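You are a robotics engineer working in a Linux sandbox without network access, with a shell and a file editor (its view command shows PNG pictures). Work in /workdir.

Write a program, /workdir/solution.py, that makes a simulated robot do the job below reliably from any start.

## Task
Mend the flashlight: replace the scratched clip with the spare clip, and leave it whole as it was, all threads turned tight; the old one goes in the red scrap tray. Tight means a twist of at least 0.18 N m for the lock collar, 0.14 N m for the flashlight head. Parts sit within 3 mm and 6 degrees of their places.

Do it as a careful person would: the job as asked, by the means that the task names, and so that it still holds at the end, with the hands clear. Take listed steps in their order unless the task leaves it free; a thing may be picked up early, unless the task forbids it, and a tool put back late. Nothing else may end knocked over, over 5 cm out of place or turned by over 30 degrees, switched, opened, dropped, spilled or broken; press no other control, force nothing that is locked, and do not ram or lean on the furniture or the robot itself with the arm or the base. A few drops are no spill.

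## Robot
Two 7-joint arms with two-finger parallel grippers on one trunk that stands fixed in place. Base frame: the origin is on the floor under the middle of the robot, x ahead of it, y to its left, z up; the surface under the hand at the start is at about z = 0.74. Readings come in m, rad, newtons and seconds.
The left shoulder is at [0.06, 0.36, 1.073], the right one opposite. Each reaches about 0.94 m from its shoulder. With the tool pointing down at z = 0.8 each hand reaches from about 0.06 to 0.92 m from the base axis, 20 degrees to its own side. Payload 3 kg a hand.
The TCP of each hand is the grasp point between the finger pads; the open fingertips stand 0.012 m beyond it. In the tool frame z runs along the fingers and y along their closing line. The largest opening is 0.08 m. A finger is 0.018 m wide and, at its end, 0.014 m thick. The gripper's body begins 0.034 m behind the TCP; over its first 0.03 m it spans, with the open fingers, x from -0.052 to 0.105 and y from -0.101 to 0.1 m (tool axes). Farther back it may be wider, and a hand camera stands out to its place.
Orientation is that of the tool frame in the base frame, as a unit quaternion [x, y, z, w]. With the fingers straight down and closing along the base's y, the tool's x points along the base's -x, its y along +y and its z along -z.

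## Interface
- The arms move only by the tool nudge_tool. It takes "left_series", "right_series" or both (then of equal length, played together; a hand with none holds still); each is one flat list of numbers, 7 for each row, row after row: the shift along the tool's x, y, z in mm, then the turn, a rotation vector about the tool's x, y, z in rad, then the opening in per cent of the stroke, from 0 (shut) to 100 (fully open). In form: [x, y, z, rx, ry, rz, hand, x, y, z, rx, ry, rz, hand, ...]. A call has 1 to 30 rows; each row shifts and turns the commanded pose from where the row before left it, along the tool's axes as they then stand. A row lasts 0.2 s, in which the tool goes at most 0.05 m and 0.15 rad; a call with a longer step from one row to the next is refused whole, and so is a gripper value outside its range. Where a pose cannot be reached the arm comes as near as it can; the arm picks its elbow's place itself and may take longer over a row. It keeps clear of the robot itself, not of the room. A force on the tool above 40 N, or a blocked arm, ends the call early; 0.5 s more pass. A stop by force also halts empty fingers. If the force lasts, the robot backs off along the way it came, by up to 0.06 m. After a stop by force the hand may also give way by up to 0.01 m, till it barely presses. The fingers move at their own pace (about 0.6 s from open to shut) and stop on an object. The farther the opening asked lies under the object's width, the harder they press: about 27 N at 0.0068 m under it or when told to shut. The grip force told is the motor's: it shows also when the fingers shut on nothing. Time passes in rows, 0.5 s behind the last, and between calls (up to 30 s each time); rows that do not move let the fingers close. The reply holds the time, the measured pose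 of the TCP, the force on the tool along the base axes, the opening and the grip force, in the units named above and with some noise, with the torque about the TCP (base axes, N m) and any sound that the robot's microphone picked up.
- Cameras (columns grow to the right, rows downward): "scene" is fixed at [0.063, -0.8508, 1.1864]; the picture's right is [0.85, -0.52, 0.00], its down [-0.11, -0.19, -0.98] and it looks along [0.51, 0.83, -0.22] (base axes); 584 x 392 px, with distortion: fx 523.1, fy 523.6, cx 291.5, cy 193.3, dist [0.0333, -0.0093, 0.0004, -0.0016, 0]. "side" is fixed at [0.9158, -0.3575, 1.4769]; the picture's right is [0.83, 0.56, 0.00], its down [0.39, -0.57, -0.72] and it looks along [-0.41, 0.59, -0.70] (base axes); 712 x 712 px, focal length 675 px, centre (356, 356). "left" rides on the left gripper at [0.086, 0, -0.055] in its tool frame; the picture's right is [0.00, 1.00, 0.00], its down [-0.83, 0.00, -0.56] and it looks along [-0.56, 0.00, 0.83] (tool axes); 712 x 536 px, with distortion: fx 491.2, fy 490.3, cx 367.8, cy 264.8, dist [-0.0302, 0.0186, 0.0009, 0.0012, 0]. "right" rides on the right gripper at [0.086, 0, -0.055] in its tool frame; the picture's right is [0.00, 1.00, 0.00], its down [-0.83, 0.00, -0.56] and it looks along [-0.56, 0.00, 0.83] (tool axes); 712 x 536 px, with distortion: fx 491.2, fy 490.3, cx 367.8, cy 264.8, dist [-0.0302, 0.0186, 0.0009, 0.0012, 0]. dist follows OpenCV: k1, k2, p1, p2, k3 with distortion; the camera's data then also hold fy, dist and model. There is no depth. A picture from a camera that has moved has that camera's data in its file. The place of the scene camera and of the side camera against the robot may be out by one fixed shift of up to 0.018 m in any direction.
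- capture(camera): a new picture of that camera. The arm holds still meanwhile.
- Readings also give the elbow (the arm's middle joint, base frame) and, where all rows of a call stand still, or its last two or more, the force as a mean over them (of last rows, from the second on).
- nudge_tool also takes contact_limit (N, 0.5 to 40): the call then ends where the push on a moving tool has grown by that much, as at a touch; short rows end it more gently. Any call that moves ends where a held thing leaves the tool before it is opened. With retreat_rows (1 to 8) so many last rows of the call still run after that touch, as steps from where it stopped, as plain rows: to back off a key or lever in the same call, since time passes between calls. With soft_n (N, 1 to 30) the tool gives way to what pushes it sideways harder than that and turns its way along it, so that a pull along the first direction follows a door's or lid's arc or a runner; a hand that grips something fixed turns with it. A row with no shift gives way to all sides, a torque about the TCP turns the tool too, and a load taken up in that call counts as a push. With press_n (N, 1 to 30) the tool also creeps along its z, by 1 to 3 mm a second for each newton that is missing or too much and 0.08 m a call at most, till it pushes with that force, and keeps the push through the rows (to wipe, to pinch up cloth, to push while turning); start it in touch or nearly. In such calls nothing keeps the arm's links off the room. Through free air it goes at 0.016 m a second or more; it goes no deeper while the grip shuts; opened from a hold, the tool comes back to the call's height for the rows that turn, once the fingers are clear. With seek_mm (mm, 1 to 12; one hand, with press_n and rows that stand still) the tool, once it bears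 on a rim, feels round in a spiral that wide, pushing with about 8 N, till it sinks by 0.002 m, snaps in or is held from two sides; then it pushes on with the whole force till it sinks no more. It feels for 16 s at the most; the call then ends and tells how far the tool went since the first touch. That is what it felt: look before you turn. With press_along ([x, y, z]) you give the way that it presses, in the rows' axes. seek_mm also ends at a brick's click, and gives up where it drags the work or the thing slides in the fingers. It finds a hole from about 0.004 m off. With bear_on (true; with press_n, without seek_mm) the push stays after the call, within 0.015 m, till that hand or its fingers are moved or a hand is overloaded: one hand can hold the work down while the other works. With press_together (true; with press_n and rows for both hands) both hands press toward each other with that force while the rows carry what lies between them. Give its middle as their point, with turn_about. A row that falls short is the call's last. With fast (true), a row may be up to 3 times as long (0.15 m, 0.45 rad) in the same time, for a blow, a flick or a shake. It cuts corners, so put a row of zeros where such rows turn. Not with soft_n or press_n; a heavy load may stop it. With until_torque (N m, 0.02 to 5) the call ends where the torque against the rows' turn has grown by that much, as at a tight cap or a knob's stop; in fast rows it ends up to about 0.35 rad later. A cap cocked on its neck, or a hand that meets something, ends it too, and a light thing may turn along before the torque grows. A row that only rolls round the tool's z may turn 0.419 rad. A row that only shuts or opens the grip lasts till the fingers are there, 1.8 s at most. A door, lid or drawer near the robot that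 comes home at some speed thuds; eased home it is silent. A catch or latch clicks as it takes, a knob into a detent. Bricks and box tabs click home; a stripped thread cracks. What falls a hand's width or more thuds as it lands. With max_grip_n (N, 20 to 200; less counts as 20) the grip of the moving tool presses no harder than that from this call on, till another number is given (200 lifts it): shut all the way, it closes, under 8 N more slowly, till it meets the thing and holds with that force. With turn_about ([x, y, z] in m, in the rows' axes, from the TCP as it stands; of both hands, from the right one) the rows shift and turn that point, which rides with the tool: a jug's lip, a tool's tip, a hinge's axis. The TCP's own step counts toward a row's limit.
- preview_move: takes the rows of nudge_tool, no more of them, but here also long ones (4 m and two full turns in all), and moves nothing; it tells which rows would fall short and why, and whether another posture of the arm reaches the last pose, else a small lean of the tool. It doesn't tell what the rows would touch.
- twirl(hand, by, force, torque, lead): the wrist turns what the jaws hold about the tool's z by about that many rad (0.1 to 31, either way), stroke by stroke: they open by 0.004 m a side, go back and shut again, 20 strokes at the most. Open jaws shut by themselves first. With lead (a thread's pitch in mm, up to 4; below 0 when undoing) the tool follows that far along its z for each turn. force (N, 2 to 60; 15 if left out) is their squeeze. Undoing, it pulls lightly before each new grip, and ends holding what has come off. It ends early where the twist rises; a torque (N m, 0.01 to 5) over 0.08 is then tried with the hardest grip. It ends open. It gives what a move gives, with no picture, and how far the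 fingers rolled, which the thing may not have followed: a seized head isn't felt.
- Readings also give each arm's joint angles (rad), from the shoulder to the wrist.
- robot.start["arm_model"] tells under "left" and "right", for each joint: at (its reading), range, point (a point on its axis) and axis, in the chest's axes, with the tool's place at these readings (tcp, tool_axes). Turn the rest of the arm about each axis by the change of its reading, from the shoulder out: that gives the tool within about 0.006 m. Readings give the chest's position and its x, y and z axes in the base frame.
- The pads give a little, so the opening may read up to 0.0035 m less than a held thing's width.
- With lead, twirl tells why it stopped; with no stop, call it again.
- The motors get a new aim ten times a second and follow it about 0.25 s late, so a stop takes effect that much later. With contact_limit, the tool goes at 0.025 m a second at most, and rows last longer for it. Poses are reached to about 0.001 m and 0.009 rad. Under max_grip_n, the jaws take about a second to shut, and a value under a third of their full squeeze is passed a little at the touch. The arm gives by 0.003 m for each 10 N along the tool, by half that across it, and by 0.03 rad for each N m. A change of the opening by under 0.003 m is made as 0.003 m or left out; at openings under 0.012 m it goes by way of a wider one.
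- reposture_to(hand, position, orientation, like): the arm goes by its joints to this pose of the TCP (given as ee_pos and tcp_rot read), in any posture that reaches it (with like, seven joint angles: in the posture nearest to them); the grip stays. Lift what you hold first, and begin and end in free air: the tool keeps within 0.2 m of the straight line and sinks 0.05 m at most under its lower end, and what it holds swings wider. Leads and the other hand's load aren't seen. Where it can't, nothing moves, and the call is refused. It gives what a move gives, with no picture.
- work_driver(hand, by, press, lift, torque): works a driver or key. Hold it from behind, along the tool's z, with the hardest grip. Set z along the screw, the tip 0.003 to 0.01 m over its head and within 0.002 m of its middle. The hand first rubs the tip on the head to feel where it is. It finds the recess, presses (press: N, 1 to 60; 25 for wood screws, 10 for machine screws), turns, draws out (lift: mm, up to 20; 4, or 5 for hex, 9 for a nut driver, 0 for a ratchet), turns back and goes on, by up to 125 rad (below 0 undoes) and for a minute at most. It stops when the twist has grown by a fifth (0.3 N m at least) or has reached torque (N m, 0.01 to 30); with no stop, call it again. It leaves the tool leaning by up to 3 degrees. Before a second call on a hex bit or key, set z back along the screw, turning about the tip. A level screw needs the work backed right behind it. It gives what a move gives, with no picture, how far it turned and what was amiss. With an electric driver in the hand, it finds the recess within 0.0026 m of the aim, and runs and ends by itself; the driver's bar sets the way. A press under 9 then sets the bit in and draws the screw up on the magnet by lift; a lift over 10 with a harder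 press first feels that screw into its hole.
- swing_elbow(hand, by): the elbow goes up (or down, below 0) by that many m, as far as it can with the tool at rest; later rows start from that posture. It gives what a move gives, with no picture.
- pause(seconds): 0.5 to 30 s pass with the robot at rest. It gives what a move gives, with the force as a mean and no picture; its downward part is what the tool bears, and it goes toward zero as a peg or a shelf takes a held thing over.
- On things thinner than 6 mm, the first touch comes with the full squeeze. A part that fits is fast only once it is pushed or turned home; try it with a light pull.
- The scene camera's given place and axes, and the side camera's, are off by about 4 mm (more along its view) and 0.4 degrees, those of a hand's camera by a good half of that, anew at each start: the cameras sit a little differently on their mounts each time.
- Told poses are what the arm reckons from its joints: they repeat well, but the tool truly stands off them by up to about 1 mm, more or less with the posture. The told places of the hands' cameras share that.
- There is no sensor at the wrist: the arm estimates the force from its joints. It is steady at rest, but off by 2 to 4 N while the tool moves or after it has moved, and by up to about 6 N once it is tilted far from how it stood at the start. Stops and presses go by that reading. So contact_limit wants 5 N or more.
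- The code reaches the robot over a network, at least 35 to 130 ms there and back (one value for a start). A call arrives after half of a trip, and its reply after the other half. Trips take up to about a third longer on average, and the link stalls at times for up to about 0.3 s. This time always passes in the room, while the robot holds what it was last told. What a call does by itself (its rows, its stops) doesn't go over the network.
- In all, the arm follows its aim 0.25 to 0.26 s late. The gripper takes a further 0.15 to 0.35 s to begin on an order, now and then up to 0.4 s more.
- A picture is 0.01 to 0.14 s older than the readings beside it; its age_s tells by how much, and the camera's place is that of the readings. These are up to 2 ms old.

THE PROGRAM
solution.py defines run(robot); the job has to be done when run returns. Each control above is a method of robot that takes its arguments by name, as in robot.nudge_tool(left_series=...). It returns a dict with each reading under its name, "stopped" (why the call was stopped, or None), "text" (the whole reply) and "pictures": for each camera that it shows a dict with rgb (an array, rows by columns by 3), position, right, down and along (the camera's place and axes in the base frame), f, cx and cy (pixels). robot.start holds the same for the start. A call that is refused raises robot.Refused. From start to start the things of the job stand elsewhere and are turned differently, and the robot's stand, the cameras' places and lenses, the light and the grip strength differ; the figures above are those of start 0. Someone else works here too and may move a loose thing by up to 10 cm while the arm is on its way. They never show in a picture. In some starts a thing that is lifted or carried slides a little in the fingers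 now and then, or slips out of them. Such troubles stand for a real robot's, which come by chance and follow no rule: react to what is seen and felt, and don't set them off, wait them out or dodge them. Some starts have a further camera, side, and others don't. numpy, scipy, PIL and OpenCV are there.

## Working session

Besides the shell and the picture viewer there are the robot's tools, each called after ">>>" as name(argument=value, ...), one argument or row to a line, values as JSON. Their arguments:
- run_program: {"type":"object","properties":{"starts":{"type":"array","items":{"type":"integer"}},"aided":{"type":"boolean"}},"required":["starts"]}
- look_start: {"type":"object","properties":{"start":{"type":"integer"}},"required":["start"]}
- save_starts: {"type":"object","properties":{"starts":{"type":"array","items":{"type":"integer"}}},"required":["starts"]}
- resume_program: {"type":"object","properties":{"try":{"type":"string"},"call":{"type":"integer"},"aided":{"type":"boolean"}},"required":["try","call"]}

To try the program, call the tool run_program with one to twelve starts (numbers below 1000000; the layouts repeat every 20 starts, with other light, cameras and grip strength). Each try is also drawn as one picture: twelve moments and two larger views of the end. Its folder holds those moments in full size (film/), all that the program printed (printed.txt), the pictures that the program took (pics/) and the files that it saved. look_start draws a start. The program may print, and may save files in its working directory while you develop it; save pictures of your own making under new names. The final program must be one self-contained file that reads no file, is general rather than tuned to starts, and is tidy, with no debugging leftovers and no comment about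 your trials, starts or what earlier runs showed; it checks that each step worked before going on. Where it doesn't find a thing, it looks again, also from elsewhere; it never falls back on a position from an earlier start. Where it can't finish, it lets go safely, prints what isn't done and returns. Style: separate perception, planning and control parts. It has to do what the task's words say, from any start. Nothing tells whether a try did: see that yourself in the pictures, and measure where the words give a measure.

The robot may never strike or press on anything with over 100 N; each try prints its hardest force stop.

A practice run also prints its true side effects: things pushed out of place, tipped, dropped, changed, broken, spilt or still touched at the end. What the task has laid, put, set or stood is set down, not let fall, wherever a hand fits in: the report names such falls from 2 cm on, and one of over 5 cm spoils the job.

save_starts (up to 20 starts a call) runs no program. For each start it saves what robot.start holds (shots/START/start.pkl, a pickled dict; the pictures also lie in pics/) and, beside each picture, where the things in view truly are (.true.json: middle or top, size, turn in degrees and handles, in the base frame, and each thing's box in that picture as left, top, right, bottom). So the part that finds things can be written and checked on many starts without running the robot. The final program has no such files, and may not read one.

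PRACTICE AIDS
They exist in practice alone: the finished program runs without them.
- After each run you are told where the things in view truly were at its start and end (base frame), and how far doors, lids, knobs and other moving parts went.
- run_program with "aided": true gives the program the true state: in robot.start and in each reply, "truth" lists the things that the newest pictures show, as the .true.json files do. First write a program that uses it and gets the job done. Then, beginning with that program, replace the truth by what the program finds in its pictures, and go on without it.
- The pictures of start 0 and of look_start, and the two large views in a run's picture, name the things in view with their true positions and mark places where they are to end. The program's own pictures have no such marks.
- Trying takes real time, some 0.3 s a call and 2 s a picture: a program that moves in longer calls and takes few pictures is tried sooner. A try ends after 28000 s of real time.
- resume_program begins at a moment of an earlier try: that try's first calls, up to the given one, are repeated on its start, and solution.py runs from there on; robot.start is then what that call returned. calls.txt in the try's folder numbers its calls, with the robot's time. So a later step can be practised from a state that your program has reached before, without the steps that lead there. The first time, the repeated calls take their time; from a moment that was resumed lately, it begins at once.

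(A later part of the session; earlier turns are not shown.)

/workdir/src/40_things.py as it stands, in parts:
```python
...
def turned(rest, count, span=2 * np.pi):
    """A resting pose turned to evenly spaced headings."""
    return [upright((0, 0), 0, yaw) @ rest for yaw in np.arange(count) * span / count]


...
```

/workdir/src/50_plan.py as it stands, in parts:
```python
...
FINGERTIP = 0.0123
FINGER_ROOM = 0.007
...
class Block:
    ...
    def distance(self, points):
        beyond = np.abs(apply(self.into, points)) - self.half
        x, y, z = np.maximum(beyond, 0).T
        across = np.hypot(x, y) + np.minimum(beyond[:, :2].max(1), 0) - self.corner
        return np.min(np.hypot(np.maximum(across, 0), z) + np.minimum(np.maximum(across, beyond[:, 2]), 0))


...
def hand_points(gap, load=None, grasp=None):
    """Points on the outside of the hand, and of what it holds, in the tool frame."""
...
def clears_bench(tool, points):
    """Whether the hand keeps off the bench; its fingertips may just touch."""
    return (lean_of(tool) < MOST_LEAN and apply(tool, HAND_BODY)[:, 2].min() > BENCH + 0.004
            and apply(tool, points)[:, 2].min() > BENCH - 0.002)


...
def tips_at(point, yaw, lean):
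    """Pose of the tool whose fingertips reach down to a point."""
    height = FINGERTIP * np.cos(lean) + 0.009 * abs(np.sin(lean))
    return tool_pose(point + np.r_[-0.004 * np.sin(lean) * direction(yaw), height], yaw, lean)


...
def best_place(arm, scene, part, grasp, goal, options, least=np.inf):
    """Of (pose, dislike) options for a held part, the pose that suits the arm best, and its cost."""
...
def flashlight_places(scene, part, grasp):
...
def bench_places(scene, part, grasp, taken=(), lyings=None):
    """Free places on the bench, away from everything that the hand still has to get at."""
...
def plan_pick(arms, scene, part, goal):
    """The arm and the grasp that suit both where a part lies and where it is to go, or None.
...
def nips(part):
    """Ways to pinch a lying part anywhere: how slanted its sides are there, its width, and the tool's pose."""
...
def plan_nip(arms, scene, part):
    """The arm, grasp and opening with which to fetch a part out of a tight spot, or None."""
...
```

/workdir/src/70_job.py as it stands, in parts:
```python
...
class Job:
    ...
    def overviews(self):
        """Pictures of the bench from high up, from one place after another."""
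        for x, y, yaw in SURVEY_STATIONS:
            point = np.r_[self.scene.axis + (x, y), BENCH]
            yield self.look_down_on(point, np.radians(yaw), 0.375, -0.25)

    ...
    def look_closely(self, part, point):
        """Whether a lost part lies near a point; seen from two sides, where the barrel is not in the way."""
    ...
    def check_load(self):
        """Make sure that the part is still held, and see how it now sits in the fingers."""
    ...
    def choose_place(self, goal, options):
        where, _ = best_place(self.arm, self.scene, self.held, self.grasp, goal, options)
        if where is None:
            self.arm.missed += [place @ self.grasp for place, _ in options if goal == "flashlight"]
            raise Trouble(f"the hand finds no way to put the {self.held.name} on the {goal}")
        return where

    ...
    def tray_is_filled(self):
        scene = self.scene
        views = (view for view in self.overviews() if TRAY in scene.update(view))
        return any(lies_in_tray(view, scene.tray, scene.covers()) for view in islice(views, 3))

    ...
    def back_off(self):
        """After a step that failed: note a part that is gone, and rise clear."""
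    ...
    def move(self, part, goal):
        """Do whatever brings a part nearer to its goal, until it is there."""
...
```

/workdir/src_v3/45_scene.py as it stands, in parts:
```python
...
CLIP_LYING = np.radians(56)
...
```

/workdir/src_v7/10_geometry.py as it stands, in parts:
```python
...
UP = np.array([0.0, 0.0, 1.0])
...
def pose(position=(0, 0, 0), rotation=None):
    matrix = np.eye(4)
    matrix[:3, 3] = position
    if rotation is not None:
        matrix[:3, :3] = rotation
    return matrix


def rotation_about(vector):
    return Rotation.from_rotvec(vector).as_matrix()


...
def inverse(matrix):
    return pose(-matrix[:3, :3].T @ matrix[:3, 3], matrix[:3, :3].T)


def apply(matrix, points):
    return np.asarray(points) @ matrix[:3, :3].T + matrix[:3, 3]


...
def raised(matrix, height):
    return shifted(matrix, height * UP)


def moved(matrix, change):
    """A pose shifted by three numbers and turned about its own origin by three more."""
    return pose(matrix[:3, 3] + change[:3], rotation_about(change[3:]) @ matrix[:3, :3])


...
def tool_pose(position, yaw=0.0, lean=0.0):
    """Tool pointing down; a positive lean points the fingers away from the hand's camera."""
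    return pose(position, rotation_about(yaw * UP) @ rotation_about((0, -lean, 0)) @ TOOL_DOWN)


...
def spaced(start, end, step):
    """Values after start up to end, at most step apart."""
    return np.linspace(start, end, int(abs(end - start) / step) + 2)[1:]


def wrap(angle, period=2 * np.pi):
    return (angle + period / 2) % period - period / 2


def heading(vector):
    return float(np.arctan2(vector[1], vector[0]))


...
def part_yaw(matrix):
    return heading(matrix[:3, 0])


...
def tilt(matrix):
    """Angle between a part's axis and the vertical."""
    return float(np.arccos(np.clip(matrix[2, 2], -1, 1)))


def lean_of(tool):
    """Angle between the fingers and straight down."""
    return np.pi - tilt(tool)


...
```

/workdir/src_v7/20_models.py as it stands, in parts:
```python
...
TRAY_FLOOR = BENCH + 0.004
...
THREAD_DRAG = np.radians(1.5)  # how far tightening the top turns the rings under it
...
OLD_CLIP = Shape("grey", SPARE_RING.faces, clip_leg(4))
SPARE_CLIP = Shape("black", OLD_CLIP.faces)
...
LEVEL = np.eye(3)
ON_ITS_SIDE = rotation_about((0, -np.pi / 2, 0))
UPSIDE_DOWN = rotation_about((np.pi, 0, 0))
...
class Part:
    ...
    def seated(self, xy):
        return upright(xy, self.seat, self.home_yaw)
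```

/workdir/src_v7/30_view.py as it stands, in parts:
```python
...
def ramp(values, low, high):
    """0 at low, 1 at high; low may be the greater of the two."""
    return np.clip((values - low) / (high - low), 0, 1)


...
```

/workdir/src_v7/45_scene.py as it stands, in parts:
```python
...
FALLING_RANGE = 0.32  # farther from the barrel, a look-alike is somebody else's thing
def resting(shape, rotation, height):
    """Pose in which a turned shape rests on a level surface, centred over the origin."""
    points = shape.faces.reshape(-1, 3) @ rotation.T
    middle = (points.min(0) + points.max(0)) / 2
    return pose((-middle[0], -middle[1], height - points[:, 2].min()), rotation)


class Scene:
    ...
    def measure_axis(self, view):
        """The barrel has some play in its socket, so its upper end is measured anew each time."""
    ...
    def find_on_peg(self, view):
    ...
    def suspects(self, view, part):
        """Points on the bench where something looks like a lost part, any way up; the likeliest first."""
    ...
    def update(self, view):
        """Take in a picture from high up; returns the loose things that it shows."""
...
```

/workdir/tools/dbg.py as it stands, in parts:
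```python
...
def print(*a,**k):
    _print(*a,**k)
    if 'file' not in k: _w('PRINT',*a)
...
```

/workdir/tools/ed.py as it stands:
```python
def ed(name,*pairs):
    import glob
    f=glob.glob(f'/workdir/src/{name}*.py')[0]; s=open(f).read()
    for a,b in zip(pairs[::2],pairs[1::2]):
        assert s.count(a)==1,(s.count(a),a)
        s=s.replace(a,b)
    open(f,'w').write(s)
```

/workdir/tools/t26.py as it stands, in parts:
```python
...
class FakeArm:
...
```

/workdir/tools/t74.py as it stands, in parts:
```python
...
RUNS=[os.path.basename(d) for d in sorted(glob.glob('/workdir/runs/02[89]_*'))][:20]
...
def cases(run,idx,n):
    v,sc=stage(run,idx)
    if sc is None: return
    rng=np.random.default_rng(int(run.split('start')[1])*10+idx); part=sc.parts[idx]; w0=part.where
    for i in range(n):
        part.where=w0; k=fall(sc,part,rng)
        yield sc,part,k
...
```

```bash
cd /workdir/tools; cat > e83.py <<'P'
from ed import ed
ed('20',
'''CLIP_LYING = np.radians(56)
CLIP_RESTS = [rotation_about((0, CLIP_LYING, 0)), LEVEL, UPSIDE_DOWN,
              *(ON_ITS_SIDE @ rotation_about(roll * UP) for roll in np.radians((44, -44, 0)))]
''','''CLIP_LYINGS = (rotation_about((0, np.radians(56), 0)),
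               *(ON_ITS_SIDE @ rotation_about(roll * UP) for roll in np.radians((46, -46))))
CLIP_RESTS = (*CLIP_LYINGS, LEVEL, UPSIDE_DOWN, ON_ITS_SIDE)
''',
'''    leans: tuple = (0, 10)
''','''    leans: tuple = (0, 10)
    lyings: tuple = (LEVEL,)  # the ways it may be laid down
''')
ed('45',
'''FALLING_RANGE = 0.32  # farther from the barrel, a look-alike is somebody else's thing


''','''
''',
'''            rests=[(rest, OLD_CLIP) for rest in CLIP_RESTS],
''','''            rests=[(rest, OLD_CLIP) for rest in CLIP_RESTS], lyings=CLIP_LYINGS,
''',
'''            rests=[(rest, SPARE_CLIP) for rest in CLIP_RESTS],
''','''            rests=[(rest, SPARE_CLIP) for rest in CLIP_RESTS], lyings=CLIP_LYINGS,
''',
'''            is_new = all(distance(point, other) > 0.04 for other in points)
            if is_new and distance(point[:2], self.axis) < FALLING_RANGE:
''','''            if all(distance(point, other) > 0.04 for other in points):
''')
ed('50',
'''MOST_LEAN = np.radians(60)
MOST_LEAN_AT_NECK = np.radians(31)
NIP_DEPTH = 0.008
''','''MOST_LEAN = np.radians(67)
SLIGHT_LEAN = np.radians(31)
NIP_DEPTHS = (0.014, 0.008)
''',
'''        if apply(inverse(grasp), part.body.points)[:, 2].min() > -0.03:
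            yield grasp, dislike
''','''        clears_palm = apply(inverse(grasp), part.body.points)[:, 2].min() > -0.03
        between_pads = apply(inverse(grasp), [0 * UP, part.height * UP])[:, 2].min() < FINGERTIP - 0.001
        if clears_palm and between_pads:
            yield grasp, dislike
''',
'''    The hand leans to bring the part as near as it can to the way it should lie.
    """
    wanted = part.rests[0][0][2]
    up = wanted @ grasp[:3, :3]
    points = hand_points(part.width + 2 * FINGER_ROOM)
    options = []
    for lean in spaced(0, np.arctan2(-up[0], -up[2]), 0.09):
        where = resting(part.body, (tool_pose((0, 0, 0), 0, lean) @ inverse(grasp))[:3, :3], level)
        if clears_bench(where @ grasp, points):
            options.append((where, 16 * np.arccos(min(where[2, :3] @ wanted, 1)) ** 2))
''','''    The hand leans to bring the part as near as it can to a way it may lie.
    """
    points = hand_points(part.width + 2 * FINGER_ROOM)
    options = []
    for lying in part.lyings:
        up = lying[2] @ grasp[:3, :3]
        for lean in spaced(0, np.arctan2(-up[0], -up[2]), 0.09):
            where = resting(part.body, (tool_pose((0, 0, 0), 0, lean) @ inverse(grasp))[:3, :3], level)
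            if clears_bench(where @ grasp, points):
                options.append((where, 16 * np.arccos(min(where[2, :3] @ lying[2], 1)) ** 2))
''',
'''    seat = part.seated(scene.axis)
    if lean_of(grasp) > MOST_LEAN_AT_NECK:
        return []
    if part is scene.top:
        return [(seat @ spin, 0.0) for spin in turned(np.eye(4), 24)]
    return [(moved(seat, (0, 0, 0, 0, 0, THREAD_DRAG)), 0.0)]
''','''    """The spare clip may go on in any heading at first: there it can be taken from above and turned."""
    seat = part.seated(scene.axis)
    spins = [seat @ spin for spin in turned(np.eye(4), 24)]
    proper = moved(seat, (0, 0, 0, 0, 0, THREAD_DRAG))
    if part is scene.spare:
        return [(proper, 0.0)] + [(spin, 12.0) for spin in spins]
    if lean_of(grasp) > SLIGHT_LEAN:
        return []
    return [(spin, 0.0) for spin in spins] if part is scene.top else [(proper, 0.0)]


def awkwardness(part, rest):
    """A level part should point as it does at home; a lying one should face the robot."""
    if tilt(rest) < 0.1:
        return 0.3 * abs(wrap(part_yaw(rest) - part.home_yaw))
    return 2 * abs(wrap(heading(-rest[:2, 2])))
''',
'grasp, taken=(), lyings=None):','grasp, taken=()):',
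'''    rests = [(rest, dislike + 0.3 * abs(wrap(part_yaw(rest) - part.home_yaw)))
             for lying, dislike in lyings or set_downs(part, grasp, BENCH) for rest in turned(lying, 18)]
''','''    lyings = set_downs(part, grasp, BENCH) or set_downs(part, grasp, BENCH + 0.01)
    rests = [(rest, dislike + awkwardness(part, rest)) for lying, dislike in lyings for rest in turned(lying, 18)]
''',
'''    """Ways to pinch a lying part anywhere: how slanted its sides are there, its width, and the tool's pose."""
''','''    """Ways to pinch a lying part anywhere: poses of the tool, with the widths pinched and dislikes.

    A pinch should be deep, and at a place where the part's sides don't slant against the pads.
    """
''',
'''        level = body[np.linalg.norm(body[:, :2] - spot, axis=1) < 0.008, 2].max() - NIP_DEPTH
        for yaw, lean in product(np.arange(24) * np.pi / 12, (0, 0.3, -0.3, -0.6)):
            tool = tips_at(np.r_[spot, max(level, BENCH + 0.0005)], yaw, lean)
''','''        summit = body[np.linalg.norm(body[:, :2] - spot, axis=1) < 0.008, 2].max()
        levels = {max(summit - depth, BENCH + 0.0005) for depth in NIP_DEPTHS}
        for level, yaw, lean in product(levels, np.arange(24) * np.pi / 12, (0, 0.3, -0.3, -0.6)):
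            tool = tips_at(np.r_[spot, level], yaw, lean)
''',
'''            if len(pinched) and np.ptp(passed) < 0.066 and z.min() > -0.03:
                slant = (np.ptp(passed) - np.ptp(pinched)) / 0.018
                yield slant, np.ptp(passed), tool @ pose((0, (passed.min() + passed.max()) / 2, 0))
''','''            if len(pinched) and np.ptp(passed) < min(np.ptp(pinched) + 0.018, 0.066) and z.min() > -0.03:
                dislike = 330 * (np.ptp(passed) - np.ptp(pinched)) + 2 * ramp(summit - level, 0.014, 0.006)
                yield tool @ pose((0, (passed.min() + passed.max()) / 2, 0)), np.ptp(passed), dislike
''',
'''    for slant, width, tool in sorted(nips(part), key=lambda nip: nip[0]):
        if slant > 1 or 6 * slant >= least:
''','''    for tool, width, dislike in sorted(nips(part), key=lambda nip: nip[2]):
        if dislike >= least:
''',
'cost = 6 * slant + 1.5 * rank','cost = dislike + 1.5 * rank')
ed('70',
'THINNEST = 0.0008','THINNEST = 0.0004',
'''NIP_LIFT = 0.16
''','''NIP_LIFT = 0.16
SEARCH_RANGES = (0.32, 0.5)  # far from the barrel, a look-alike is more likely somebody else's thing
''',
'''        """Find a lost part: in the tray, on the barrel, on the peg, or wherever something looks like it."""
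        scene = self.scene
        if part is scene.old and self.tray_is_filled():
            part.place, part.where = "tray", scene.tray @ resting(part.body, part.rests[0][0], TRAY_FLOOR - BENCH)
            return
''','''        """Find a lost part: on the barrel, on the peg, or wherever something looks like it."""
        scene = self.scene
''',
'''        for view in self.overviews():
            scene.update(view)
            if part is scene.spare and scene.find_on_peg(view):
                part.place = "peg"
                return
            for point in [*scene.suspects(view, part)[:3], neck]:
                if all(distance(point, other) > 0.015 for other in tried):
                    tried.append(point)
                    if self.look_closely(part, point):
                        return
''','''        for radius, view in ((radius, view) for radius in SEARCH_RANGES for view in self.overviews()):
            scene.update(view)
            if part is scene.spare and scene.find_on_peg(view):
                part.place = "peg"
                return
            near = [point for point in scene.suspects(view, part) if distance(point[:2], scene.axis) < radius]
            for point in [*near[:3], neck]:
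                if all(distance(point, other) > 0.015 for other in tried):
                    tried.append(point)
                    if self.look_closely(part, point):
                        return
''',
'''        """Lay a nipped part down as it lay, where there is room; it has to be looked for afterwards."""
        arm = self.arm
        lying = resting(part.body, (arm.tool @ inverse(self.grasp))[:3, :3], BENCH)
        lyings = [(raised(lying, height), 1000 * height) for height in (0, 0.003, 0.008)]
        target = self.choose_place("bench", bench_places(self.scene, part, self.grasp, lyings=lyings)) @ self.grasp
''','''        """Lay a nipped part down where there is room; it has to be looked for afterwards."""
        arm = self.arm
        target = self.choose_place("bench", bench_places(self.scene, part, self.grasp)) @ self.grasp
''',
'''        if not scene.measure_axis(self.check_load()):
            raise''','''        view = self.check_load()
        if lean_of(hover) < SLIGHT_LEAN and not scene.measure_axis(view):
            raise''',
'''    def is_closed(self):''','''    def scrap_old_clip(self):
        """Set the clip down in the tray. If it fell in and cannot be taken up again, it stays as it lies."""
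        scene, old = self.scene, self.scene.old
        try:
            self.move(old, "tray")
        except Trouble:
            self.back_off()
            if self.held or not self.tray_is_filled():
                raise
            old.place, old.where = "tray", scene.tray @ resting(old.body, old.lyings[0], TRAY_FLOOR - BENCH)

    def is_closed(self):''',
'lambda: self.move(scene.old, "tray")),','self.scrap_old_clip),')
P
python3 e83.py; sed -n 1,12p ../src/45_scene.py; grep -n "CLIP_LYING\b\|rests\[0\]" ../src/*.py
cat > t78.py <<'P'
# planning-level recovery of a fallen clip, step by step
from t74 import *
def nice(w): return 't%.0f f%.0f'%(np.degrees(tilt(w)),np.degrees(heading(w[:2,2])))
def one2(a):
    run,idx=a; out=[]; arms=[FakeArm('left'),FakeArm('right')]
    for sc,part,k in cases(run,4,int(sys.argv[1])):
        r=['k%d'%k]; t0=time.process_time()
        for step in range(6):
            pick=plan_pick(arms,sc,part,'flashlight')
            if pick is None and part.place!='flashlight': pick=plan_nip(arms,sc,part)
            if pick is None: r.append('X'); break
            arm,g,nip=pick; l0=np.degrees(lean_of(part.where@g)); part.place='hand'
            w=None if nip else best_place(arm,sc,part,g,'flashlight',flashlight_places(sc,part,g))[0]
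            if w is not None:
                part.where,part.place=w,'flashlight'; r.append('%s%.0f>neck l%.0f a%.0f'%(arm.side[0],l0,np.degrees(lean_of(w@g)),np.degrees(part.askew)))
                if abs(part.askew)<.05: r.append('OK'); break
                continue
            w=best_place(arm,sc,part,g,'bench',bench_places(sc,part,g))[0]
            if w is None: r.append('NOPLACE'); break
            part.where,part.place=w,'astray'; r.append('%s%s%.0f>bench %s'%('nip ' if nip else '',arm.side[0],l0,nice(w)))
        print(run[9:],' | '.join(r),'%.0fs'%(time.process_time()-t0),flush=True)
if __name__=='__main__': Pool(2).map(one2,[(r,4) for r in RUNS])
P
timeout 560 python3 t78.py 2
```

```text
# ======================================================================================
# Perception: the state of the bench
# ======================================================================================


def resting(shape, rotation, height):
    """Pose in which a turned shape rests on a level surface, centred over the origin."""
    points = shape.faces.reshape(-1, 3) @ rotation.T
    middle = (points.min(0) + points.max(0)) / 2
    return pose((-middle[0], -middle[1], height - points[:, 2].min()), rotation)


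58 k3 | l18>neck l18 a2 | OK 0s
58 k4 | X 1s
61 k4 | nip r17>bench t114 f20 | l16>bench t100 f180 | l45>neck l55 a2 | OK 1s
61 k3 | l25>neck l25 a2 | OK 0s
62 k4 | X 1s
62 k3 | l12>neck l12 a2 | OK 0s
63 k3 | r25>neck l25 a2 | OK 0s
59 k4 | nip r0>bench t115 f120 | r35>bench t90 f180 | l45>neck l45 a2 | OK 2s
59 k3 | r12>neck l12 a2 | OK 0s
63 k0 | nip r0>bench t56 f177 | l26>neck l30 a2 | OK 2s
64 k3 | r0>neck l0 a2 | OK 0s
60 k0 | nip l17>bench t52 f175 | l27>neck l25 a2 | OK 2s
64 k0 | nip r0>bench t56 f169 | l26>neck l30 a2 | OK 2s
65 k0 | nip r17>bench t56 f175 | l26>neck l30 a2 | OK 3s
65 k0 | X 2s
60 k0 | nip r0>bench t56 f-171 | nip l17>bench t56 f174 | l26>neck l30 a2 | OK 5s
67 k0 | X 1s
67 k3 | l18>neck l18 a2 | OK 0s
66 k0 | nip r34>bench t66 f177 | l26>neck l40 a2 | OK 3s
68 k0 | nip r17>bench t56 f-174 | l26>neck l30 a2 | OK 2s
68 k4 | nip r0>bench t140 f100 | l0>bench t100 f180 | l40>neck l60 a120 | l0>neck l0 a2 | OK 2s
66 k0 | nip l34>bench t56 f152 | l26>neck l30 a2 | OK 4s
69 k0 | nip l17>bench t56 f177 | l26>neck l30 a2 | OK 1s
69 k4 | X 1s
72 k3 | r0>neck l0 a2 | OK 0s
72 k4 | nip l34>bench t115 f180 | l25>bench t90 f180 | l25>neck l65 a165 | l0>neck l0 a2 | OK 2s
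73 k3 | X 1s
73 k3 | nip r17>bench t51 f180 | r26>neck l25 a2 | OK 1s
59 k4 | nip r0>bench t120 f120 | nip r17>bench t104 f140 | nip r0>bench t107 f-150 | l3>bench t90 f180 | l45>neck l45 a2 | OK 5s
59 k3 | r12>neck l12 a2 | OK 0s
74 k0 | nip r0>bench t56 f-168 | l26>neck l30 a2 | OK 1s
74 k3 | X 2s
70 k0 | nip l17>bench t56 f-180 | l26>neck l30 a2 | OK 3s
75 k4 | X 1s
75 k3 | r12>neck l12 a2 | OK 0s
76 k3 | l0>neck l0 a2 | OK 0s
76 k4 | X 0s
70 k3 | nip r17>bench t22 f180 | l22>neck l0 a2 | OK 2s
71 k0 | nip l0>bench t56 f-174 | l21>neck l35 a2 | OK 2s
71 k0 | r21>neck l35 a2 | OK 0s
```

```bash
cd /workdir && ls && wc -l src/*.py src_v7/*.py
```

```text
__pycache__
pics
runs
shots
solution.py
src
src_v1
src_v2
src_v3
src_v4
src_v5
src_v6
src_v7
start0
tools
view
   129 src/10_geometry.py
   146 src/20_models.py
   207 src/30_view.py
   248 src/40_things.py
   228 src/45_scene.py
   346 src/50_plan.py
   107 src/60_arm.py
   617 src/70_job.py
   129 src_v7/10_geometry.py
   145 src_v7/20_models.py
   207 src_v7/30_view.py
   248 src_v7/40_things.py
   231 src_v7/45_scene.py
   337 src_v7/50_plan.py
   107 src_v7/60_arm.py
   584 src_v7/70_job.py
  4016 total
```

```bash
cd /workdir && cat src/10_geometry.py src/20_models.py
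```

```text
"""Mend the flashlight: swap its scratched pocket clip for the spare one.

The barrel stands in a bolted fixture. On its neck sit, from below: the clip, the orange grip
ring, the green lanyard ring and the lock collar, which carries the lamp module and the head.
Turning the head unscrews head, lamp and collar as one piece, called the top here. The robot
parks the top and both rings on the bench, lays the old clip in the tray, fits the spare clip,
and builds the flashlight up again.

Lengths are in metres, angles in radians, poses are 4 x 4 matrices in the base frame.
"""

from dataclasses import dataclass
from functools import cached_property
from itertools import islice, product

import cv2
import numpy as np
from scipy import ndimage
from scipy.spatial.transform import Rotation


class Trouble(Exception):
    """A step did not work."""


# ======================================================================================
# Geometry
# ======================================================================================

MM = 0.001
UP = np.array([0.0, 0.0, 1.0])
TOOL_DOWN = np.diag([-1.0, 1.0, -1.0])


def pose(position=(0, 0, 0), rotation=None):
    matrix = np.eye(4)
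    matrix[:3, 3] = position
    if rotation is not None:
        matrix[:3, :3] = rotation
    return matrix


def rotation_about(vector):
    return Rotation.from_rotvec(vector).as_matrix()


def rotation_vector(matrix):
    return Rotation.from_matrix(matrix[:3, :3]).as_rotvec()


def inverse(matrix):
    return pose(-matrix[:3, :3].T @ matrix[:3, 3], matrix[:3, :3].T)


def apply(matrix, points):
    return np.asarray(points) @ matrix[:3, :3].T + matrix[:3, 3]


def shifted(matrix, shift):
    return pose(matrix[:3, 3] + shift, matrix[:3, :3])


def raised(matrix, height):
    return shifted(matrix, height * UP)


def moved(matrix, change):
    """A pose shifted by three numbers and turned about its own origin by three more."""
    return pose(matrix[:3, 3] + change[:3], rotation_about(change[3:]) @ matrix[:3, :3])


def upright(xy, z, yaw=0.0):
    """Pose of a part whose axis is vertical."""
    return pose((xy[0], xy[1], z), rotation_about(yaw * UP))


def tool_pose(position, yaw=0.0, lean=0.0):
    """Tool pointing down; a positive lean points the fingers away from the hand's camera."""
    return pose(position, rotation_about(yaw * UP) @ rotation_about((0, -lean, 0)) @ TOOL_DOWN)


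def swung(matrix, pivot, turn):
    """A pose turned by a rotation vector about a point."""
    return pose(pivot, rotation_about(turn)) @ shifted(matrix, -np.asarray(pivot))


def spaced(start, end, step):
    """Values after start up to end, at most step apart."""
    return np.linspace(start, end, int(abs(end - start) / step) + 2)[1:]


def wrap(angle, period=2 * np.pi):
    return (angle + period / 2) % period - period / 2


def heading(vector):
    return float(np.arctan2(vector[1], vector[0]))


def direction(angle):
    return np.array([np.cos(angle), np.sin(angle)])


def part_yaw(matrix):
    return heading(matrix[:3, 0])


def tool_yaw(matrix):
    return heading(matrix[:3, 1]) - np.pi / 2


def tilt(matrix):
    """Angle between a part's axis and the vertical."""
    return float(np.arccos(np.clip(matrix[2, 2], -1, 1)))


def lean_of(tool):
    """Angle between the fingers and straight down."""
    return np.pi - tilt(tool)


def distance(a, b):
    return float(np.linalg.norm(np.asarray(a) - np.asarray(b)))


def turn_between(a, b):
    return float(np.linalg.norm(rotation_vector(a[:3, :3].T @ b[:3, :3])))


# ======================================================================================
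# Shapes of the things (profiles and corners in millimetres)
# ======================================================================================


def quads(grid):
    corners = [grid[:-1, :-1], grid[:-1, 1:], grid[1:, 1:], grid[1:, :-1]]
    return np.stack(corners, 2).reshape(-1, 4, 3) * MM


def lathe(profile, centre=(0, 0), sides=48):
    """Faces of the solid swept by a list of (radius, height) round a vertical axis."""
    circle = direction(np.linspace(0, 2 * np.pi, sides + 1)).T
    return quads(np.array([[(*(centre + radius * spoke), z) for spoke in circle] for radius, z in profile]))


def tube(inner, outer, height, bevel, centre=(0, 0), sides=48):
    """A ring whose hole is bevelled at both ends."""
    profile = [(outer, 0), (outer, height), (inner + bevel, height), (inner, height - bevel),
               (inner, bevel), (inner + bevel, 0), (outer, 0)]
    return lathe(profile, centre, sides)


def slab(half_x, half_y, heights, corner=0.0):
    """A rectangular block with round corners; with a single height, a flat plate."""
    bend = direction(np.linspace(0, np.pi / 2, 4)).T * corner + (half_x - corner, half_y - corner)
    quarter = np.vstack([np.linspace((half_x, 0), bend[0], 7)[:-1], bend[:-1],
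                         np.linspace(bend[-1], (0, half_y), 7)[:-1]])
    half = np.vstack([quarter, [(0, half_y)], quarter[:0:-1] * (-1, 1)])
    rim = np.vstack([half, -half, half[:1]])
    layers = [(0, heights[0])] + [(1, z) for z in heights] + [(0, heights[-1])]
    return quads(np.array([[(*(scale * point), z) for point in rim] for scale, z in layers]))


def clip_leg(top):
    section = [(-19.3, -4.9), (-19.3, 4.9), (-17.5, 4.9), (-17.5, -4.9), (-19.3, -4.9)]
    return quads(np.array([[(x, y, z) for x, y in section] for z in np.linspace(-56, top, 21)]))


def box(xs, ys, zs):
    return np.array([(x, y, z) for x in xs for y in ys for z in zs], float) * MM


class Shape:
    """Faces of one colour, or of none in particular, with their edges."""

    def __init__(self, colour, *pieces):
        self.colour = colour
        self.faces = np.concatenate(pieces)
        edges = np.stack([self.faces, np.roll(self.faces, 1, axis=1)], 2).reshape(-1, 2, 3)
        _, first = np.unique(edges.mean(1).round(6) + 0.0, axis=0, return_index=True)
        self.edges = edges[first]
        self.points = self.edges.mean(1)


def finger_blocks(gap):
    """Corners, in the tool frame, of the convex blocks that make up both fingers."""
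    half = gap / 2 / MM
    for sign in (-1, 1):
        yield box((-10, 10), (sign * (half - 0.3), sign * (half + 17)), (-9, 13))
        yield np.vstack([box((-12, 12), (sign * (half + 5), sign * (half + 18)), (-6,)),
                         box((-13, 13), (sign * (half + 5), sign * (half + 30)), (-36,))])


def column(*profile):
    """A rough solid of revolution, for what hides or blocks other things."""
    return lathe([(0, profile[0][1]), *profile, (0, profile[-1][1])], sides=24)


BENCH = 0.74
NECK_TOP = BENCH + 0.132
PEG_SEAT = BENCH + 0.076
TRAY_FLOOR = BENCH + 0.004
THREAD_PITCH = 0.001
THREAD_LENGTH = 0.003
THREAD_DRAG = np.radians(1.5)  # how far tightening the top turns the rings under it

FIXTURE = Shape("blue", slab(32, 32, [25.8]), slab(12, 54, [4]))
FIXTURE_TOP = Shape("blue", slab(32, 32, [25.8]))
TRAY = Shape("red", slab(55, 45, [0, 25], 10))
BEZEL = Shape("black", lathe([(0, 33.3), (20.3, 33.3), (20.3, 37.6), (19.9, 38), (0, 38)]))
BEZEL_RIM = Shape(None, lathe([(14.8, 35.4), (14.8, 38), (19.9, 38), (20.3, 37.6), (20.3, 33.6)]))
BORE = Shape("dark", lathe([(0, -0.8), (8.45, -0.8)]))
EYE = Shape("green", tube(3, 6, 6, 0.5, (0, -21.4), 20))
LANYARD = Shape("green", tube(12.6, 17.3, 6, 1), EYE.faces)
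GRIP = Shape("orange", tube(12.5, 21.3, 8, 1.2))
LEG = Shape(None, clip_leg(-2))
SPARE_LEG = Shape("dark", LEG.faces)
SPARE_RING = Shape("black", tube(12.5, 17.3, 4, 0.4))
OLD_CLIP = Shape("grey", SPARE_RING.faces, clip_leg(4))
SPARE_CLIP = Shape("black", OLD_CLIP.faces)
COLLAR = Shape("grey", column((17.6, 0), (17.6, 11.1)))
COLLAR_FACE = Shape("grey", lathe([(12.4, 0), (17.6, 0)]))

PEG_TIP = Shape(None, column((12.2, 4), (12.2, 7)))
PEG_HEAD = Shape(None, column((17.3, 0), (17.3, 4)), PEG_TIP.faces)
HEAD = Shape(None, column((20, 11.1), (20, 33.6), (20.3, 33.6), (20.3, 38)))
TOP = Shape(None, COLLAR.faces, HEAD.faces)
CLIP = Shape(None, OLD_CLIP.faces)
BARREL = Shape(None, column((15, 26), (15, 105), (12, 105), (12, 132)))
FLASHLIGHT = Shape(None, column((20, 26), (20, 108), (22, 109), (22, 161)), EYE.faces + 0.117 * UP)

LEVEL = np.eye(3)
ON_ITS_SIDE = rotation_about((0, -np.pi / 2, 0))
UPSIDE_DOWN = rotation_about((np.pi, 0, 0))
CLIP_LYINGS = (rotation_about((0, np.radians(56), 0)),
               *(ON_ITS_SIDE @ rotation_about(roll * UP) for roll in np.radians((46, -46))))
CLIP_RESTS = (*CLIP_LYINGS, LEVEL, UPSIDE_DOWN, ON_ITS_SIDE)


@dataclass(eq=False)
class Part:
    """A piece that the robot handles. Its origin is the middle of its underside."""

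    name: str
    look: Shape  # what it is recognised by
    rests: list  # the ways it can lie after a fall, each with what it is then recognised by
    body: Shape
    details: tuple  # the shapes whose outlines tell its pose from close by
    width: float
    seat: float  # height of its origin on the flashlight
    tips: float  # how far the fingertips stay above its origin
    yaws: tuple = ()  # headings of the hand that can take it; none for a round part
    leans: tuple = (0, 10)
    lyings: tuple = (LEVEL,)  # the ways it may be laid down
    place: str = "flashlight"  # or peg, bench, tray, hand, lost, or astray: found, but not lying properly
    where: np.ndarray = None
    home_yaw: float = 0.0

    @property
    def is_round(self):
        return not self.yaws

    @property
    def height(self):
        return self.body.points[:, 2].max()

    @property
    def askew(self):
        return 0.0 if self.is_round else wrap(part_yaw(self.where) - self.home_yaw)

    def underside(self, where):
        return apply(where, self.body.points)[:, 2].min()

    def seated(self, xy):
        return upright(xy, self.seat, self.home_yaw)
```

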